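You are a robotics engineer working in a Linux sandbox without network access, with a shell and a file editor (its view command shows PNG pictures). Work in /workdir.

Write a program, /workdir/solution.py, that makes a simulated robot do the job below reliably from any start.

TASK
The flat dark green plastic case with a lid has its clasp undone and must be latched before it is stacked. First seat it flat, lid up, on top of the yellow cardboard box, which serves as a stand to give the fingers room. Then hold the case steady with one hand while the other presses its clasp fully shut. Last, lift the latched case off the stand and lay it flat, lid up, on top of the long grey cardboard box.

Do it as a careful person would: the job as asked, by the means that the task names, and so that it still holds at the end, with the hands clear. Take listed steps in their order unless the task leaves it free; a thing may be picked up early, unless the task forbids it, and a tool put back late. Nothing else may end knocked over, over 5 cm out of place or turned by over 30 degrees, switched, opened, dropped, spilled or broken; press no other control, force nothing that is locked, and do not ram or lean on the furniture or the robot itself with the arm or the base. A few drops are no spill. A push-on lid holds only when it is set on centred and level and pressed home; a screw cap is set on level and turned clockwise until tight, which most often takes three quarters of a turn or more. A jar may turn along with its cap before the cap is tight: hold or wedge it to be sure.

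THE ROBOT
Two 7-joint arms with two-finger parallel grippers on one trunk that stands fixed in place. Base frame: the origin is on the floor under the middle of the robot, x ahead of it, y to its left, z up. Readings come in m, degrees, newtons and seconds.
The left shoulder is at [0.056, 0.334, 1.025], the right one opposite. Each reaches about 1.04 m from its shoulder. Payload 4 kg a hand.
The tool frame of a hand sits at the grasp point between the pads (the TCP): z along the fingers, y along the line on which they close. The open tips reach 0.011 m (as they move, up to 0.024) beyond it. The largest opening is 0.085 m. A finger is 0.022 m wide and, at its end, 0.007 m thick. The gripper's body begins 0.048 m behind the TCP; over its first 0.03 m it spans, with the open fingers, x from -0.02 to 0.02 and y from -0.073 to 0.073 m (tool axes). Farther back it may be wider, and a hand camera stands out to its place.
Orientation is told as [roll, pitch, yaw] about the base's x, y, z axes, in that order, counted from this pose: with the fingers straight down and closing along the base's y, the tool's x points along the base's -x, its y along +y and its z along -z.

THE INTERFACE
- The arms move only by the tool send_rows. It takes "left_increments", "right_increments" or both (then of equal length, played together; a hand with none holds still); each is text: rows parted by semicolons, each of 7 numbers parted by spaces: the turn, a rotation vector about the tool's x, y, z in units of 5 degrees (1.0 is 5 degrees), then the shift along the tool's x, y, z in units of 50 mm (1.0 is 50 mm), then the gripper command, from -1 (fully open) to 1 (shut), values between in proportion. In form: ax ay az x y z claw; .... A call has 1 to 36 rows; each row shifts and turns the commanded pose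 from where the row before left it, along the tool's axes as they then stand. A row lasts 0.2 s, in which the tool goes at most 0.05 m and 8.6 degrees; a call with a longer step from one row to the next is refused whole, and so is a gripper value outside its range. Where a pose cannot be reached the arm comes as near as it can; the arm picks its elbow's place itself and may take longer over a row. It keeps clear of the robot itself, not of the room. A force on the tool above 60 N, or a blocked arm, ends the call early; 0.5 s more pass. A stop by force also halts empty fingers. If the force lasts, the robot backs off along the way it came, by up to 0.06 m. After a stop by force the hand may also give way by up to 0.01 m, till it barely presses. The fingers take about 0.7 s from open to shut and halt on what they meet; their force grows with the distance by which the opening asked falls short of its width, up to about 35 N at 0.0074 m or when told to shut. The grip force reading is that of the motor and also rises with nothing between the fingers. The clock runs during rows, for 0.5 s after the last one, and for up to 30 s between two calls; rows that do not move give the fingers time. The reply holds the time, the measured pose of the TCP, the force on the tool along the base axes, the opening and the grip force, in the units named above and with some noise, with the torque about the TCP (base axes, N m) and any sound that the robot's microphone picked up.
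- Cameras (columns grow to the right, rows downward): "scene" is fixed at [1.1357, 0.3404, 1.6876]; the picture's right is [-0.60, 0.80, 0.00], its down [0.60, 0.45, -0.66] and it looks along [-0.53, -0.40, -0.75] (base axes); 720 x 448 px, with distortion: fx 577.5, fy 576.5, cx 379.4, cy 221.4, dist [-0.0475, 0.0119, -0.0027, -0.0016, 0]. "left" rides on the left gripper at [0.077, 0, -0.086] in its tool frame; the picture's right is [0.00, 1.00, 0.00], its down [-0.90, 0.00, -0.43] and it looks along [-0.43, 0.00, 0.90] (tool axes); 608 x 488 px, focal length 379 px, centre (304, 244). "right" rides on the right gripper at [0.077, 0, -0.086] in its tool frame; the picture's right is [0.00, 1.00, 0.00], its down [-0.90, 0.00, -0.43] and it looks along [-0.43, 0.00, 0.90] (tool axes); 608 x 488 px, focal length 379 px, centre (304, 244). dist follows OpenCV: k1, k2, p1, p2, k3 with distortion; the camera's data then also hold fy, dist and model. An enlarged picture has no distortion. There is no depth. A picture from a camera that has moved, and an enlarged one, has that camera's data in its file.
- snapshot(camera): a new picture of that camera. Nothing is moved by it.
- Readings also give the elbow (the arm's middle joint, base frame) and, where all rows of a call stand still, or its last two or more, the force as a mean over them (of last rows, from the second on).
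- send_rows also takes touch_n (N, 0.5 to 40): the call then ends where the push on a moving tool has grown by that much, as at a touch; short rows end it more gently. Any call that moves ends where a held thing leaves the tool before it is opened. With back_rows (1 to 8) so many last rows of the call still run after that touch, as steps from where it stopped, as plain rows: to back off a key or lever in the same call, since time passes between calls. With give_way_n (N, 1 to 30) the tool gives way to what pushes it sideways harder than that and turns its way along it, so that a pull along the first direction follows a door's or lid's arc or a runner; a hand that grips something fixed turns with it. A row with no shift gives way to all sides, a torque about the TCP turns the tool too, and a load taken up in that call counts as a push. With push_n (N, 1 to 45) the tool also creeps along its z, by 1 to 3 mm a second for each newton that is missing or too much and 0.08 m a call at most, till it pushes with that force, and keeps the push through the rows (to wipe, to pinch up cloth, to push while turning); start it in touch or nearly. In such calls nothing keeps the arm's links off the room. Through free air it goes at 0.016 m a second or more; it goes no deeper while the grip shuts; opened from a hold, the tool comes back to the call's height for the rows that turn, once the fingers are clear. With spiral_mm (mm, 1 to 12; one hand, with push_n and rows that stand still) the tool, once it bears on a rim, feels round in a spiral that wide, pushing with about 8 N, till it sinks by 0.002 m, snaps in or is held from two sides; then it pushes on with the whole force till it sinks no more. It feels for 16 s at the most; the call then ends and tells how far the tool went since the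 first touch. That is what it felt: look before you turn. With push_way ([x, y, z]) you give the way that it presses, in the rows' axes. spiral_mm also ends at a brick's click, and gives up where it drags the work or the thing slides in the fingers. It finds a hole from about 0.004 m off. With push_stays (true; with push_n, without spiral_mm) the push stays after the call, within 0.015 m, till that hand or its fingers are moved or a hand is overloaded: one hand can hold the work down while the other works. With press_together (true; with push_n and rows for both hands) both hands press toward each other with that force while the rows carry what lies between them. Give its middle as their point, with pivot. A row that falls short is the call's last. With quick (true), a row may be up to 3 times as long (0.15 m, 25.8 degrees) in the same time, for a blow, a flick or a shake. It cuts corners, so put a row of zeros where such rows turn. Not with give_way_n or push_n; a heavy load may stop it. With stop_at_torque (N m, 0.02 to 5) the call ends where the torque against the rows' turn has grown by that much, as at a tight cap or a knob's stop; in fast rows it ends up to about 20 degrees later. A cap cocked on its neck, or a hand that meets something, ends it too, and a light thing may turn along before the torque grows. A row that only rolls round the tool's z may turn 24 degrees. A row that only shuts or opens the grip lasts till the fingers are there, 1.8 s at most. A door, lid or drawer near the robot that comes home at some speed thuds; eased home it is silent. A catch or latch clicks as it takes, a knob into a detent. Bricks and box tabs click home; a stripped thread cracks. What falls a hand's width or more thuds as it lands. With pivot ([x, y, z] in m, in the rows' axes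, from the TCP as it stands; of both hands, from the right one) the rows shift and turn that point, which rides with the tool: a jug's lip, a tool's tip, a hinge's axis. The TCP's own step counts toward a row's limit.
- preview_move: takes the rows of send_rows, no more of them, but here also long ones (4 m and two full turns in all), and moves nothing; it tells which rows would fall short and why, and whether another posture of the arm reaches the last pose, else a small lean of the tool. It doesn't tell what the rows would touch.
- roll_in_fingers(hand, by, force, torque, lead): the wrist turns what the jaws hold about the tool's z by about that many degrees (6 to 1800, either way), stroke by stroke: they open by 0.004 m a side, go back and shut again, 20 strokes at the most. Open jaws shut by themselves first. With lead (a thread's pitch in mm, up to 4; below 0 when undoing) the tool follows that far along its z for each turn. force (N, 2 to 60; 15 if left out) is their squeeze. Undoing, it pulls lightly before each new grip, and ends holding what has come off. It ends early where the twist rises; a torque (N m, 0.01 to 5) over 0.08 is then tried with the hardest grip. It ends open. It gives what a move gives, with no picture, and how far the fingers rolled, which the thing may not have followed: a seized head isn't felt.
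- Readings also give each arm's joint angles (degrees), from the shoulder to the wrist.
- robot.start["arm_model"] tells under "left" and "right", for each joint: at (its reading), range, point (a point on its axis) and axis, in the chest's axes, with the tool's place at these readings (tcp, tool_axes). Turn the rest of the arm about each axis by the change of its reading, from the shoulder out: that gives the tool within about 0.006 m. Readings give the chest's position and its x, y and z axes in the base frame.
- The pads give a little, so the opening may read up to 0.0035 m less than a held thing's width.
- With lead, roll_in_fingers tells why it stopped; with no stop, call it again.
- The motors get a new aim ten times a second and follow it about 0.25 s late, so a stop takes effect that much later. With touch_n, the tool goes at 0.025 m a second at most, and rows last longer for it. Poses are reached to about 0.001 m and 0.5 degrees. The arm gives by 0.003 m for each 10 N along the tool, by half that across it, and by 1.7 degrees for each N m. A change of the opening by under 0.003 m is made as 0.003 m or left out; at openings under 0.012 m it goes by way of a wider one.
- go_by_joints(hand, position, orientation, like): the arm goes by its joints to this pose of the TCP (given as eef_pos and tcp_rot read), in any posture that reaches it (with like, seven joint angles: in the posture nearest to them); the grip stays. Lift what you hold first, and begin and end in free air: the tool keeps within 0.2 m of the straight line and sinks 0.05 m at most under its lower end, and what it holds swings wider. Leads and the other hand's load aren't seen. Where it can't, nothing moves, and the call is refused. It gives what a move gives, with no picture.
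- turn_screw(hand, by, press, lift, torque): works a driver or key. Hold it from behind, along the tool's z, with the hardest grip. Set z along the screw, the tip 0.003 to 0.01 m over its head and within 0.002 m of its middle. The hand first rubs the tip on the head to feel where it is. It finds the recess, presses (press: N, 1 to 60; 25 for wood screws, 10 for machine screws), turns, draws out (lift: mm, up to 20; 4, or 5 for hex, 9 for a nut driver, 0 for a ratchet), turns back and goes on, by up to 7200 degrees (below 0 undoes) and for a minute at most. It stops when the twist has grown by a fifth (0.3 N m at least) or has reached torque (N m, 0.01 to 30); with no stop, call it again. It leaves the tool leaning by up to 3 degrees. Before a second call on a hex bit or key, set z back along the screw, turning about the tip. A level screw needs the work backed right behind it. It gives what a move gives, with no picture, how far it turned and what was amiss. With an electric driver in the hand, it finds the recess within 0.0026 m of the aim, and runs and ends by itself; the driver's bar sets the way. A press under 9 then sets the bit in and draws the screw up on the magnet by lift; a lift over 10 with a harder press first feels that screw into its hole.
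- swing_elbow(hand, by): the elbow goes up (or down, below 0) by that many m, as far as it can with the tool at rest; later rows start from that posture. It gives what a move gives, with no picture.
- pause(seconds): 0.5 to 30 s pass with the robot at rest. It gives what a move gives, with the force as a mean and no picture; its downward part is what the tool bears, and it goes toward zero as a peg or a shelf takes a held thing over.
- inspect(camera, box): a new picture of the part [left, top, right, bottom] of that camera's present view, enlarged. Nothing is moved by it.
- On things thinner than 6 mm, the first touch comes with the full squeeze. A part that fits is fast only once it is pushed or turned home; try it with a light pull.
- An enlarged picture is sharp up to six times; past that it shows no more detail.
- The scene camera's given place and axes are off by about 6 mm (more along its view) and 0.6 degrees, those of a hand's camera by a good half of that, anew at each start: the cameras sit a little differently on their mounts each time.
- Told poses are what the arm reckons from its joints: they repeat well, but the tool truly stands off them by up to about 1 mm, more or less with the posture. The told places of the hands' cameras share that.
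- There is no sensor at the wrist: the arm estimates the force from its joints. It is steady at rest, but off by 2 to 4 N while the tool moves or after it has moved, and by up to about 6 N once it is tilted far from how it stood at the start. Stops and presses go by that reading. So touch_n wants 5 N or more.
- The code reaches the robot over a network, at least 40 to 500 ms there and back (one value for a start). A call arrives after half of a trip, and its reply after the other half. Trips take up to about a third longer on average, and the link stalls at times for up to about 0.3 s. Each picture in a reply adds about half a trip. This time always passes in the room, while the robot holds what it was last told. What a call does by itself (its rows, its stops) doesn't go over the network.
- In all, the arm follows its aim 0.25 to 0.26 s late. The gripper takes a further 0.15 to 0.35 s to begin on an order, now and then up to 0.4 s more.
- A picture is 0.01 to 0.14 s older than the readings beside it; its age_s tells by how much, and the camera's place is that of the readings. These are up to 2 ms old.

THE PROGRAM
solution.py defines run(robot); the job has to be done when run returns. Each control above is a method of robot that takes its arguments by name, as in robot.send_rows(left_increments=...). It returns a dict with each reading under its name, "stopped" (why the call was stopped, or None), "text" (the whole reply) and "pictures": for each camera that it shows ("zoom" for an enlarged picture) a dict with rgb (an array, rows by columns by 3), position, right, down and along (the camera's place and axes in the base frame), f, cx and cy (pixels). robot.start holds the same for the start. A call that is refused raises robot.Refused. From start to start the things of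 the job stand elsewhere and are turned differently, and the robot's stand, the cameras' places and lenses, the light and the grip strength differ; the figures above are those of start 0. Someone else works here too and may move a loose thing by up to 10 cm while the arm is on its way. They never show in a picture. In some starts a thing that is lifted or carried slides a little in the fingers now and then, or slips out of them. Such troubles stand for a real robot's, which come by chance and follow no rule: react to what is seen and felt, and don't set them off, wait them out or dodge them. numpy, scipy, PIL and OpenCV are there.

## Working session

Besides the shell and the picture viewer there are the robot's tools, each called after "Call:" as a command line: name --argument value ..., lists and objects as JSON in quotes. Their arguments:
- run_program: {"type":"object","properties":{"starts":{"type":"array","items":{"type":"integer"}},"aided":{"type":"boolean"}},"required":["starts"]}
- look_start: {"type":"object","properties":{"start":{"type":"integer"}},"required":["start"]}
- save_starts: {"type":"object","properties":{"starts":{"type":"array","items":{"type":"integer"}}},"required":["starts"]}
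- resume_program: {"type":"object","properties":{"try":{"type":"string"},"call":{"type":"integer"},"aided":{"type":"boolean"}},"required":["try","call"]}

Start 0 reads:
time_s: 0.0
left_eef_pos: [0.4485, 0.307, 1.1175]
left_tcp_rot: [0.0, -0.1, 0.0]
left_contact_force: [0.0, 0.0, 0.0]
left_torque: [0.0, 0.0, 0.0]
left_grip_width: 0.0852
left_grip_force: 0.0
left_joint angles: [-45.0, 24.2, -74.3, 80.5, 23.2, 92.3, 153.1]
left_elbow: [0.171, 0.4551, 1.4111]
right_eef_pos: [0.3707, -0.0656, 1.138]
right_tcp_rot: [0.0, 0.0, 0.0]
right_contact_force: [0.0, 0.0, 0.0]
right_torque: [0.0, 0.0, 0.0]
right_grip_width: 0.0852
right_grip_force: 0.1
right_joint angles: [39.2, 12.9, -1.4, 74.7, 0.3, 92.3, 139.4]
right_elbow: [0.136, -0.2749, 1.435]
chest position: [-0.0, -0.0001, 1.025]
chest axes: [[1.0, -0.0002, 0.0], [0.0002, 1.0, 0.0], [0.0, 0.0, 1.0]]
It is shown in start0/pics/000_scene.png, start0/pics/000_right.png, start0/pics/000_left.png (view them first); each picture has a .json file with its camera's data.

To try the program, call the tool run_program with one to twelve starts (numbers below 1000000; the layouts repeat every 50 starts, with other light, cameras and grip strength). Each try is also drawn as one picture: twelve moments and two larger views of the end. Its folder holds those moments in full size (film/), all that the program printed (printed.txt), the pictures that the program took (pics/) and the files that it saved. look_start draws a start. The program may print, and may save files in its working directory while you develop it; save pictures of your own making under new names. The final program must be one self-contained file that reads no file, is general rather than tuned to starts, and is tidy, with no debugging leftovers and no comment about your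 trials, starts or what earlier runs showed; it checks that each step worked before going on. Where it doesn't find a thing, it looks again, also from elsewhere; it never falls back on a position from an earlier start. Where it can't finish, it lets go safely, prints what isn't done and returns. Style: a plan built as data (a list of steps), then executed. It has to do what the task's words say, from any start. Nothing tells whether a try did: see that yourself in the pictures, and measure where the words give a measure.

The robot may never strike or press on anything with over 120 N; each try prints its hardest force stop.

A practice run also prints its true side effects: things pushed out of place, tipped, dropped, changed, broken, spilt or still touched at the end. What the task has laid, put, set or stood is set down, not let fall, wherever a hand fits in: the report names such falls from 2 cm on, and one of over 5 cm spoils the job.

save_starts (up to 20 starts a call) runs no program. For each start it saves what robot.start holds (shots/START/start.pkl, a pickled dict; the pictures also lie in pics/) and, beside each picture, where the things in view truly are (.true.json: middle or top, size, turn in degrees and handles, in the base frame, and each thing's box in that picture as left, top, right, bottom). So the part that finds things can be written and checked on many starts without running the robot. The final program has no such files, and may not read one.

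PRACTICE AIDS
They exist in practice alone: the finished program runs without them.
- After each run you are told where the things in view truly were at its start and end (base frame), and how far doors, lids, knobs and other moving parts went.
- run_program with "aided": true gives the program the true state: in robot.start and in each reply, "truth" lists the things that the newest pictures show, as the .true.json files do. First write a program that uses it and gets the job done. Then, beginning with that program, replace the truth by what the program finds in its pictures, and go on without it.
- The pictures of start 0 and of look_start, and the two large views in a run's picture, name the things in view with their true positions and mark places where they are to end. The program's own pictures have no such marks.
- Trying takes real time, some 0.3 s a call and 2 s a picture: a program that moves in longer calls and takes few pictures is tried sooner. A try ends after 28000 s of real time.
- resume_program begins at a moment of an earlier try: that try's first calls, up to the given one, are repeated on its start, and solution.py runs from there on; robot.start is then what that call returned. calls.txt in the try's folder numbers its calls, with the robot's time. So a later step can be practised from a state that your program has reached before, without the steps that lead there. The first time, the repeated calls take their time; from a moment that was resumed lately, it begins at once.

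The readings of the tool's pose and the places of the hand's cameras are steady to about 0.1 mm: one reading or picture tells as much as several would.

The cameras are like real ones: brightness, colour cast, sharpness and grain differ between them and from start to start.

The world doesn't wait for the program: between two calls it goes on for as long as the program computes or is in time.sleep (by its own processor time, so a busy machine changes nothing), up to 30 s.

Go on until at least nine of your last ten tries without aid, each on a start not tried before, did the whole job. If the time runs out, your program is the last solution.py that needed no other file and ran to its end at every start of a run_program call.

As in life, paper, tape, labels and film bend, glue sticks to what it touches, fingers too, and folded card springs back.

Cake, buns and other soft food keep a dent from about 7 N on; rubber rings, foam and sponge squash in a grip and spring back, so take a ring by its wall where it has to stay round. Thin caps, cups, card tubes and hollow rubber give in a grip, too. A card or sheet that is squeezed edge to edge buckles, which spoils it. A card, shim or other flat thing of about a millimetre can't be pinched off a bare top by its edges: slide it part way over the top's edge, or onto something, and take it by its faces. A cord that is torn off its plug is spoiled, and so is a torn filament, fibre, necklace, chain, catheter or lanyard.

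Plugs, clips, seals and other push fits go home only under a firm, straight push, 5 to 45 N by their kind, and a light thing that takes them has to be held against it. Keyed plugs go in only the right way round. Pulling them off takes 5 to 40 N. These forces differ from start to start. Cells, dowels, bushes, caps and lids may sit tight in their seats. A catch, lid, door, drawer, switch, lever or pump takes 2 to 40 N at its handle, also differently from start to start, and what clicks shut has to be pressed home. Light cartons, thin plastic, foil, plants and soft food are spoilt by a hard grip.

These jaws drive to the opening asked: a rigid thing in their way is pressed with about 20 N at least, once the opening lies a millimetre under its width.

```bash
cd /workdir; ls -laR . | head -50; cat start0/pics/*.json; nproc; python3 --version
```

```text
.:
total 16
drwxr-xr-x  4 agent agent 4096 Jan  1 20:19 .
drwxr-xr-x 22 root  root  4096 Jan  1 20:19 ..
drwxr-xr-x  2 agent agent 4096 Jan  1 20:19 pics
drwxr-xr-x  3 agent agent 4096 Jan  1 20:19 start0

./pics:
total 8
drwxr-xr-x 2 agent agent 4096 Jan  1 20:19 .
drwxr-xr-x 4 agent agent 4096 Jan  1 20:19 ..

./start0:
total 12
drwxr-xr-x 3 agent agent 4096 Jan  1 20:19 .
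drwxr-xr-x 4 agent agent 4096 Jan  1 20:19 ..
drwxr-xr-x 2 agent agent 4096 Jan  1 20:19 pics

./start0/pics:
total 1104
drwxr-xr-x 2 agent agent   4096 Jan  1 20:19 .
drwxr-xr-x 3 agent agent   4096 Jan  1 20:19 ..
-rw-r--r-- 1 agent agent    197 Jan  1  1970 000_left.json
-rw-r--r-- 1 agent agent 313782 Jan  1  1970 000_left.png
-rw-r--r-- 1 agent agent    197 Jan  1  1970 000_right.json
-rw-r--r-- 1 agent agent 333345 Jan  1  1970 000_right.png
-rw-r--r-- 1 agent agent    277 Jan  1  1970 000_scene.json
-rw-r--r-- 1 agent agent 454764 Jan  1  1970 000_scene.png
{"position": [0.3715, 0.3071, 1.2042], "right": [0.0009, 1.0, -0.0003], "down": [0.9027, -0.0007, 0.4304], "along": [0.4304, -0.0007, -0.9027], "f": 378.7, "cx": 304.0, "cy": 244.0, "age_s": 0.047}{"position": [0.2937, -0.0655, 1.2243], "right": [0.002, 1.0, -0.0007], "down": [0.9031, -0.0015, 0.4294], "along": [0.4294, -0.0014, -0.9031], "f": 378.7, "cx": 304.0, "cy": 244.0, "age_s": 0.048}{"position": [1.1357, 0.3404, 1.6876], "right": [-0.6049, 0.7963, 0.0], "down": [0.5964, 0.453, -0.6627], "along": [-0.5277, -0.4009, -0.7489], "f": 577.5, "cx": 379.4, "cy": 221.4, "fy": 576.5, "dist": [-0.0475, 0.0119, -0.0027, -0.0016, 0], "model": "radial", "age_s": 0.036}2
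Python 3.13.15
```

View /workdir/start0/pics/000_scene.png

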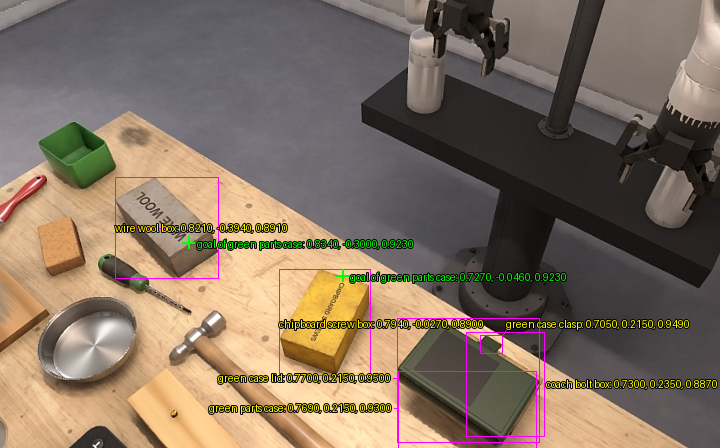

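View /workdir/start0/pics/000_right.png

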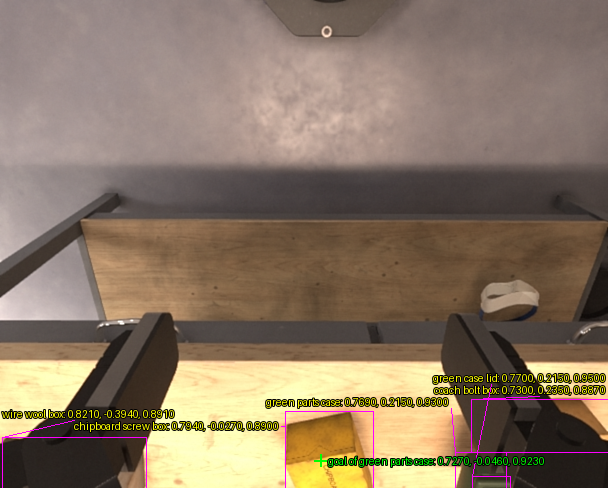

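View /workdir/start0/pics/000_left.png

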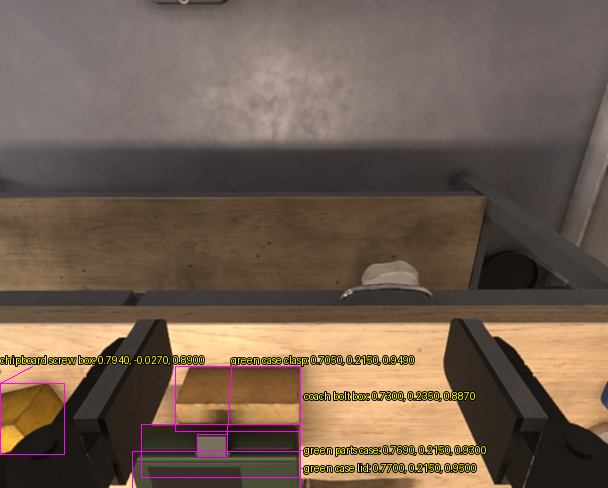

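Call:
save_starts --starts '[0,1,2,3,4,5,6,7,8,9,10,11,12,13,14,15,16,17,18,19]'

```text
shots/0: start.pkl, pics/000_scene.true.json, pics/000_right.true.json, pics/000_left.true.json
shots/1: start.pkl, pics/000_scene.true.json, pics/000_right.true.json, pics/000_left.true.json
shots/2: start.pkl, pics/000_scene.true.json, pics/000_right.true.json, pics/000_left.true.json
shots/3: start.pkl, pics/000_scene.true.json, pics/000_right.true.json, pics/000_left.true.json
shots/4: start.pkl, pics/000_scene.true.json, pics/000_right.true.json, pics/000_left.true.json
shots/5: start.pkl, pics/000_scene.true.json, pics/000_right.true.json, pics/000_left.true.json
shots/6: start.pkl, pics/000_scene.true.json, pics/000_right.true.json, pics/000_left.true.json
shots/7: start.pkl, pics/000_scene.true.json, pics/000_right.true.json, pics/000_left.true.json
shots/8: start.pkl, pics/000_scene.true.json, pics/000_right.true.json, pics/000_left.true.json
shots/9: start.pkl, pics/000_scene.true.json, pics/000_right.true.json, pics/000_left.true.json
shots/10: start.pkl, pics/000_scene.true.json, pics/000_right.true.json, pics/000_left.true.json
shots/11: start.pkl, pics/000_scene.true.json, pics/000_right.true.json, pics/000_left.true.json
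shots/12: start.pkl, pics/000_scene.true.json, pics/000_right.true.json, pics/000_left.true.json
shots/13: start.pkl, pics/000_scene.true.json, pics/000_right.true.json, pics/000_left.true.json
shots/14: start.pkl, pics/000_scene.true.json, pics/000_right.true.json, pics/000_left.true.json
shots/15: start.pkl, pics/000_scene.true.json, pics/000_right.true.json, pics/000_left.true.json
shots/16: start.pkl, pics/000_scene.true.json, pics/000_right.true.json, pics/000_left.true.json
shots/17: start.pkl, pics/000_scene.true.json, pics/000_right.true.json, pics/000_left.true.json
shots/18: start.pkl, pics/000_scene.true.json, pics/000_right.true.json, pics/000_left.true.json
shots/19: start.pkl, pics/000_scene.true.json, pics/000_right.true.json, pics/000_left.true.json
```

```bash
cd /workdir; ls -R shots/0; cat shots/0/pics/000_scene.true.json; echo; python3 -c "
import pickle
s=pickle.load(open('shots/0/start.pkl','rb'))
for k,v in s.items():
    if k=='pictures':
        for c,p in v.items(): print(c,{a:(b if a!='rgb' else b.shape) for a,b in p.items()})
    else: print(k,':',v)
"
```

```text
shots/0:
pics
start.pkl

shots/0/pics:
000_left.json
000_left.png
000_left.true.json
000_right.json
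000_right.png
000_right.true.json
000_scene.json
000_scene.png
000_scene.true.json
{"time_s": 0.0, "things": [{"name": "green parts case", "centre": [0.769, 0.215, 0.93], "size": [0.17, 0.108, 0.03], "yaw": -90.0, "tilt": 0, "foot_top_z": [0.915, 0.945], "box": [398, 371, 536, 449]}, {"name": "chipboard screw box", "centre": [0.794, -0.027, 0.89], "size": [0.14, 0.09, 0.06], "yaw": 16.0, "tilt": 0, "foot_top_z": [0.86, 0.92], "box": [279, 269, 370, 375]}, {"name": "green case clasp", "centre": [0.705, 0.215, 0.949], "handles": [[0.698, 0.215, 0.948]], "moves": "turns", "axis": [0.0, 1.0, 0.0], "pivot": [0.716, 0.215, 0.95], "now": 70.0, "shut_open": [0.0, 80.0], "box": [480, 335, 502, 353]}, {"name": "wire wool box", "centre": [0.821, -0.394, 0.891], "size": [0.19, 0.085, 0.062], "yaw": -98.0, "tilt": 0, "foot_top_z": [0.86, 0.922], "box": [115, 177, 218, 278]}, {"name": "coach bolt box", "centre": [0.73, 0.235, 0.887], "size": [0.13, 0.08, 0.055], "yaw": -90.0, "tilt": 0, "foot_top_z": [0.86, 0.915], "box": [466, 332, 544, 436]}, {"name": "green case lid", "centre": [0.77, 0.215, 0.95], "handles": [[0.718, 0.26, 0.95]], "moves": "turns", "axis": [0.0, 1.0, 0.0], "pivot": [0.823, 0.215, 0.945], "now": -0.0, "shut_open": [0.0, 170.0], "box": [397, 318, 539, 442]}]}
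stopped : None
text : time_s: 0.0
left_eef_pos: [0.4485, 0.307, 1.1175]
left_tcp_rot: [0.0, -0.1, 0.0]
left_contact_force: [0.0, 0.0, 0.0]
left_torque: [0.0, 0.0, 0.0]
left_grip_width: 0.0852
left_grip_force: 0.0
left_joint angles: [-45.0, 24.2, -74.3, 80.5, 23.2, 92.3, 153.1]
left_elbow: [0.171, 0.4551, 1.4111]
right_eef_pos: [0.3707, -0.0656, 1.138]
right_tcp_rot: [0.0, 0.0, 0.0]
right_contact_force: [0.0, 0.0, 0.0]
right_torque: [0.0, 0.0, 0.0]
right_grip_width: 0.0852
right_grip_force: 0.1
right_joint angles: [39.2, 12.9, -1.4, 74.7, 0.3, 92.3, 139.4]
right_elbow: [0.136, -0.2749, 1.435]
chest position: [-0.0, -0.0001, 1.025]
chest axes: [[1.0, -0.0002, 0.0], [0.0002, 1.0, 0.0], [0.0, 0.0, 1.0]]
time_s : 0.0
left_eef_pos : [0.4485, 0.307, 1.1175]
left_tcp_rot : [0.0, -0.1, 0.0]
left_contact_force : [0.0, 0.0, 0.0]
left_torque : [0.0, 0.0, 0.0]
left_grip_width : 0.0852
left_grip_force : 0.0
left_joint angles : [-45.0, 24.2, -74.3, 80.5, 23.2, 92.3, 153.1]
left_elbow : [0.171, 0.4551, 1.4111]
right_eef_pos : [0.3707, -0.0656, 1.138]
right_tcp_rot : [0.0, 0.0, 0.0]
right_contact_force : [0.0, 0.0, 0.0]
right_torque : [0.0, 0.0, 0.0]
right_grip_width : 0.0852
right_grip_force : 0.1
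right_joint angles : [39.2, 12.9, -1.4, 74.7, 0.3, 92.3, 139.4]
right_elbow : [0.136, -0.2749, 1.435]
chest position : [-0.0, -0.0001, 1.025]
chest axes : [[1.0, -0.0002, 0.0], [0.0002, 1.0, 0.0], [0.0, 0.0, 1.0]]
scene {'position': array([1.1357, 0.3404, 1.6876]), 'right': array([-0.6049,  0.7963,  0.    ]), 'down': array([ 0.5964,  0.453 , -0.6627]), 'along': array([-0.5277, -0.4009, -0.7489]), 'f': 577.5, 'cx': 379.4, 'cy': 221.4, 'fy': 576.5, 'dist': array([-0.0475,  0.0119, -0.0027, -0.0016,  0.    ]), 'model': 'radial', 'age_s': 0.036, 'rgb': (448, 720, 3)}
right {'position': array([ 0.2937, -0.0655,  1.2243]), 'right': array([ 2.e-03,  1.e+00, -7.e-04]), 'down': array([ 0.9031, -0.0015,  0.4294]), 'along': array([ 0.4294, -0.0014, -0.9031]), 'f': 378.7, 'cx': 304.0, 'cy': 244.0, 'age_s': 0.048, 'rgb': (488, 608, 3)}
left {'position': array([0.3715, 0.3071, 1.2042]), 'right': array([ 9.e-04,  1.e+00, -3.e-04]), 'down': array([ 9.027e-01, -7.000e-04,  4.304e-01]), 'along': array([ 4.304e-01, -7.000e-04, -9.027e-01]), 'f': 378.7, 'cx': 304.0, 'cy': 244.0, 'age_s': 0.047, 'rgb': (488, 608, 3)}
arm_model : {'left': {'at': [-44.97, 24.16, -74.3, 80.46, 23.25, 92.35, 153.09], 'range': [[-175.0, 175.0], [-126.0, 126.0], [-175.0, 175.0], [2.0, 145.0], [-175.0, 175.0], [-117.0, 117.0], [-175.0, 175.0]], 'point': [[0.06, 0.33, -0.1284], [0.0562, 0.3338, 0.0], [0.1126, 0.3992, 0.1919], [0.1708, 0.4549, 0.3864], [0.3538, 0.3556, 0.3977], [0.4482, 0.3076, 0.4021], [0.4482, 0.3074, 0.2346]], 'axis': [[0.0, 0.0, -1.0], [-0.7068, 0.7075, 0.0], [0.2896, 0.2893, 0.9124], [0.4301, 0.8122, -0.3941], [0.8912, -0.4516, 0.0419], [0.452, 0.892, 0.0003], [0.001, -0.0002, -1.0]], 'slides': [False, False, False, False, False, False, False], 'tcp': [0.4484, 0.3074, 0.0926], 'tool_axes': [[-1.0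, -0.0007, -0.001], [-0.0007, 1.0, -0.0002], [0.001, -0.0002, -1.0]]}, 'right': {'at': [39.2, 12.94, -1.42, 74.75, 0.33, 92.34, 139.4], 'range': [[-175.0, 175.0], [-126.0, 126.0], [-175.0, 175.0], [2.0, 145.0], [-175.0, 175.0], [-117.0, 117.0], [-175.0, 175.0]], 'point': [[0.06, -0.33, -0.1284], [0.0634, -0.3342, 0.0], [0.1039, -0.3093, 0.205], [0.1363, -0.2747, 0.4101], [0.2903, -0.1344, 0.4186], [0.3706, -0.0654, 0.4229], [0.3705, -0.0654, 0.2554]], 'axis': [[0.0, 0.0, 1.0], [-0.6321, 0.7749, 0.0], [-0.1735, -0.1415, -0.9746], [-0.6506, 0.7594, 0.0055], [-0.759, -0.6499, -0.0404], [-0.6504, 0.7596, -0.0002], [0.0001, 0.0004, 1.0]], 'slides': [False, False, False, False, False, False, False], 'tcp': [0.3705, -0.0654, 0.1134], 'tool_axes': [[-1.0, 0.0004, 0.0001], [0.0004, 1.0, -0.0004], [-0.0001, -0.0004, -1.0]]}}
```

Call:
save_starts --starts '[20,21,22,23,24,25,26,27,28,29]'

```text
shots/20: start.pkl, pics/000_scene.true.json, pics/000_right.true.json, pics/000_left.true.json
shots/21: start.pkl, pics/000_scene.true.json, pics/000_right.true.json, pics/000_left.true.json
shots/22: start.pkl, pics/000_scene.true.json, pics/000_right.true.json, pics/000_left.true.json
shots/23: start.pkl, pics/000_scene.true.json, pics/000_right.true.json, pics/000_left.true.json
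shots/24: start.pkl, pics/000_scene.true.json, pics/000_right.true.json, pics/000_left.true.json
shots/25: start.pkl, pics/000_scene.true.json, pics/000_right.true.json, pics/000_left.true.json
shots/26: start.pkl, pics/000_scene.true.json, pics/000_right.true.json, pics/000_left.true.json
shots/27: start.pkl, pics/000_scene.true.json, pics/000_right.true.json, pics/000_left.true.json
shots/28: start.pkl, pics/000_scene.true.json, pics/000_right.true.json, pics/000_left.true.json
shots/29: start.pkl, pics/000_scene.true.json, pics/000_right.true.json, pics/000_left.true.json
```

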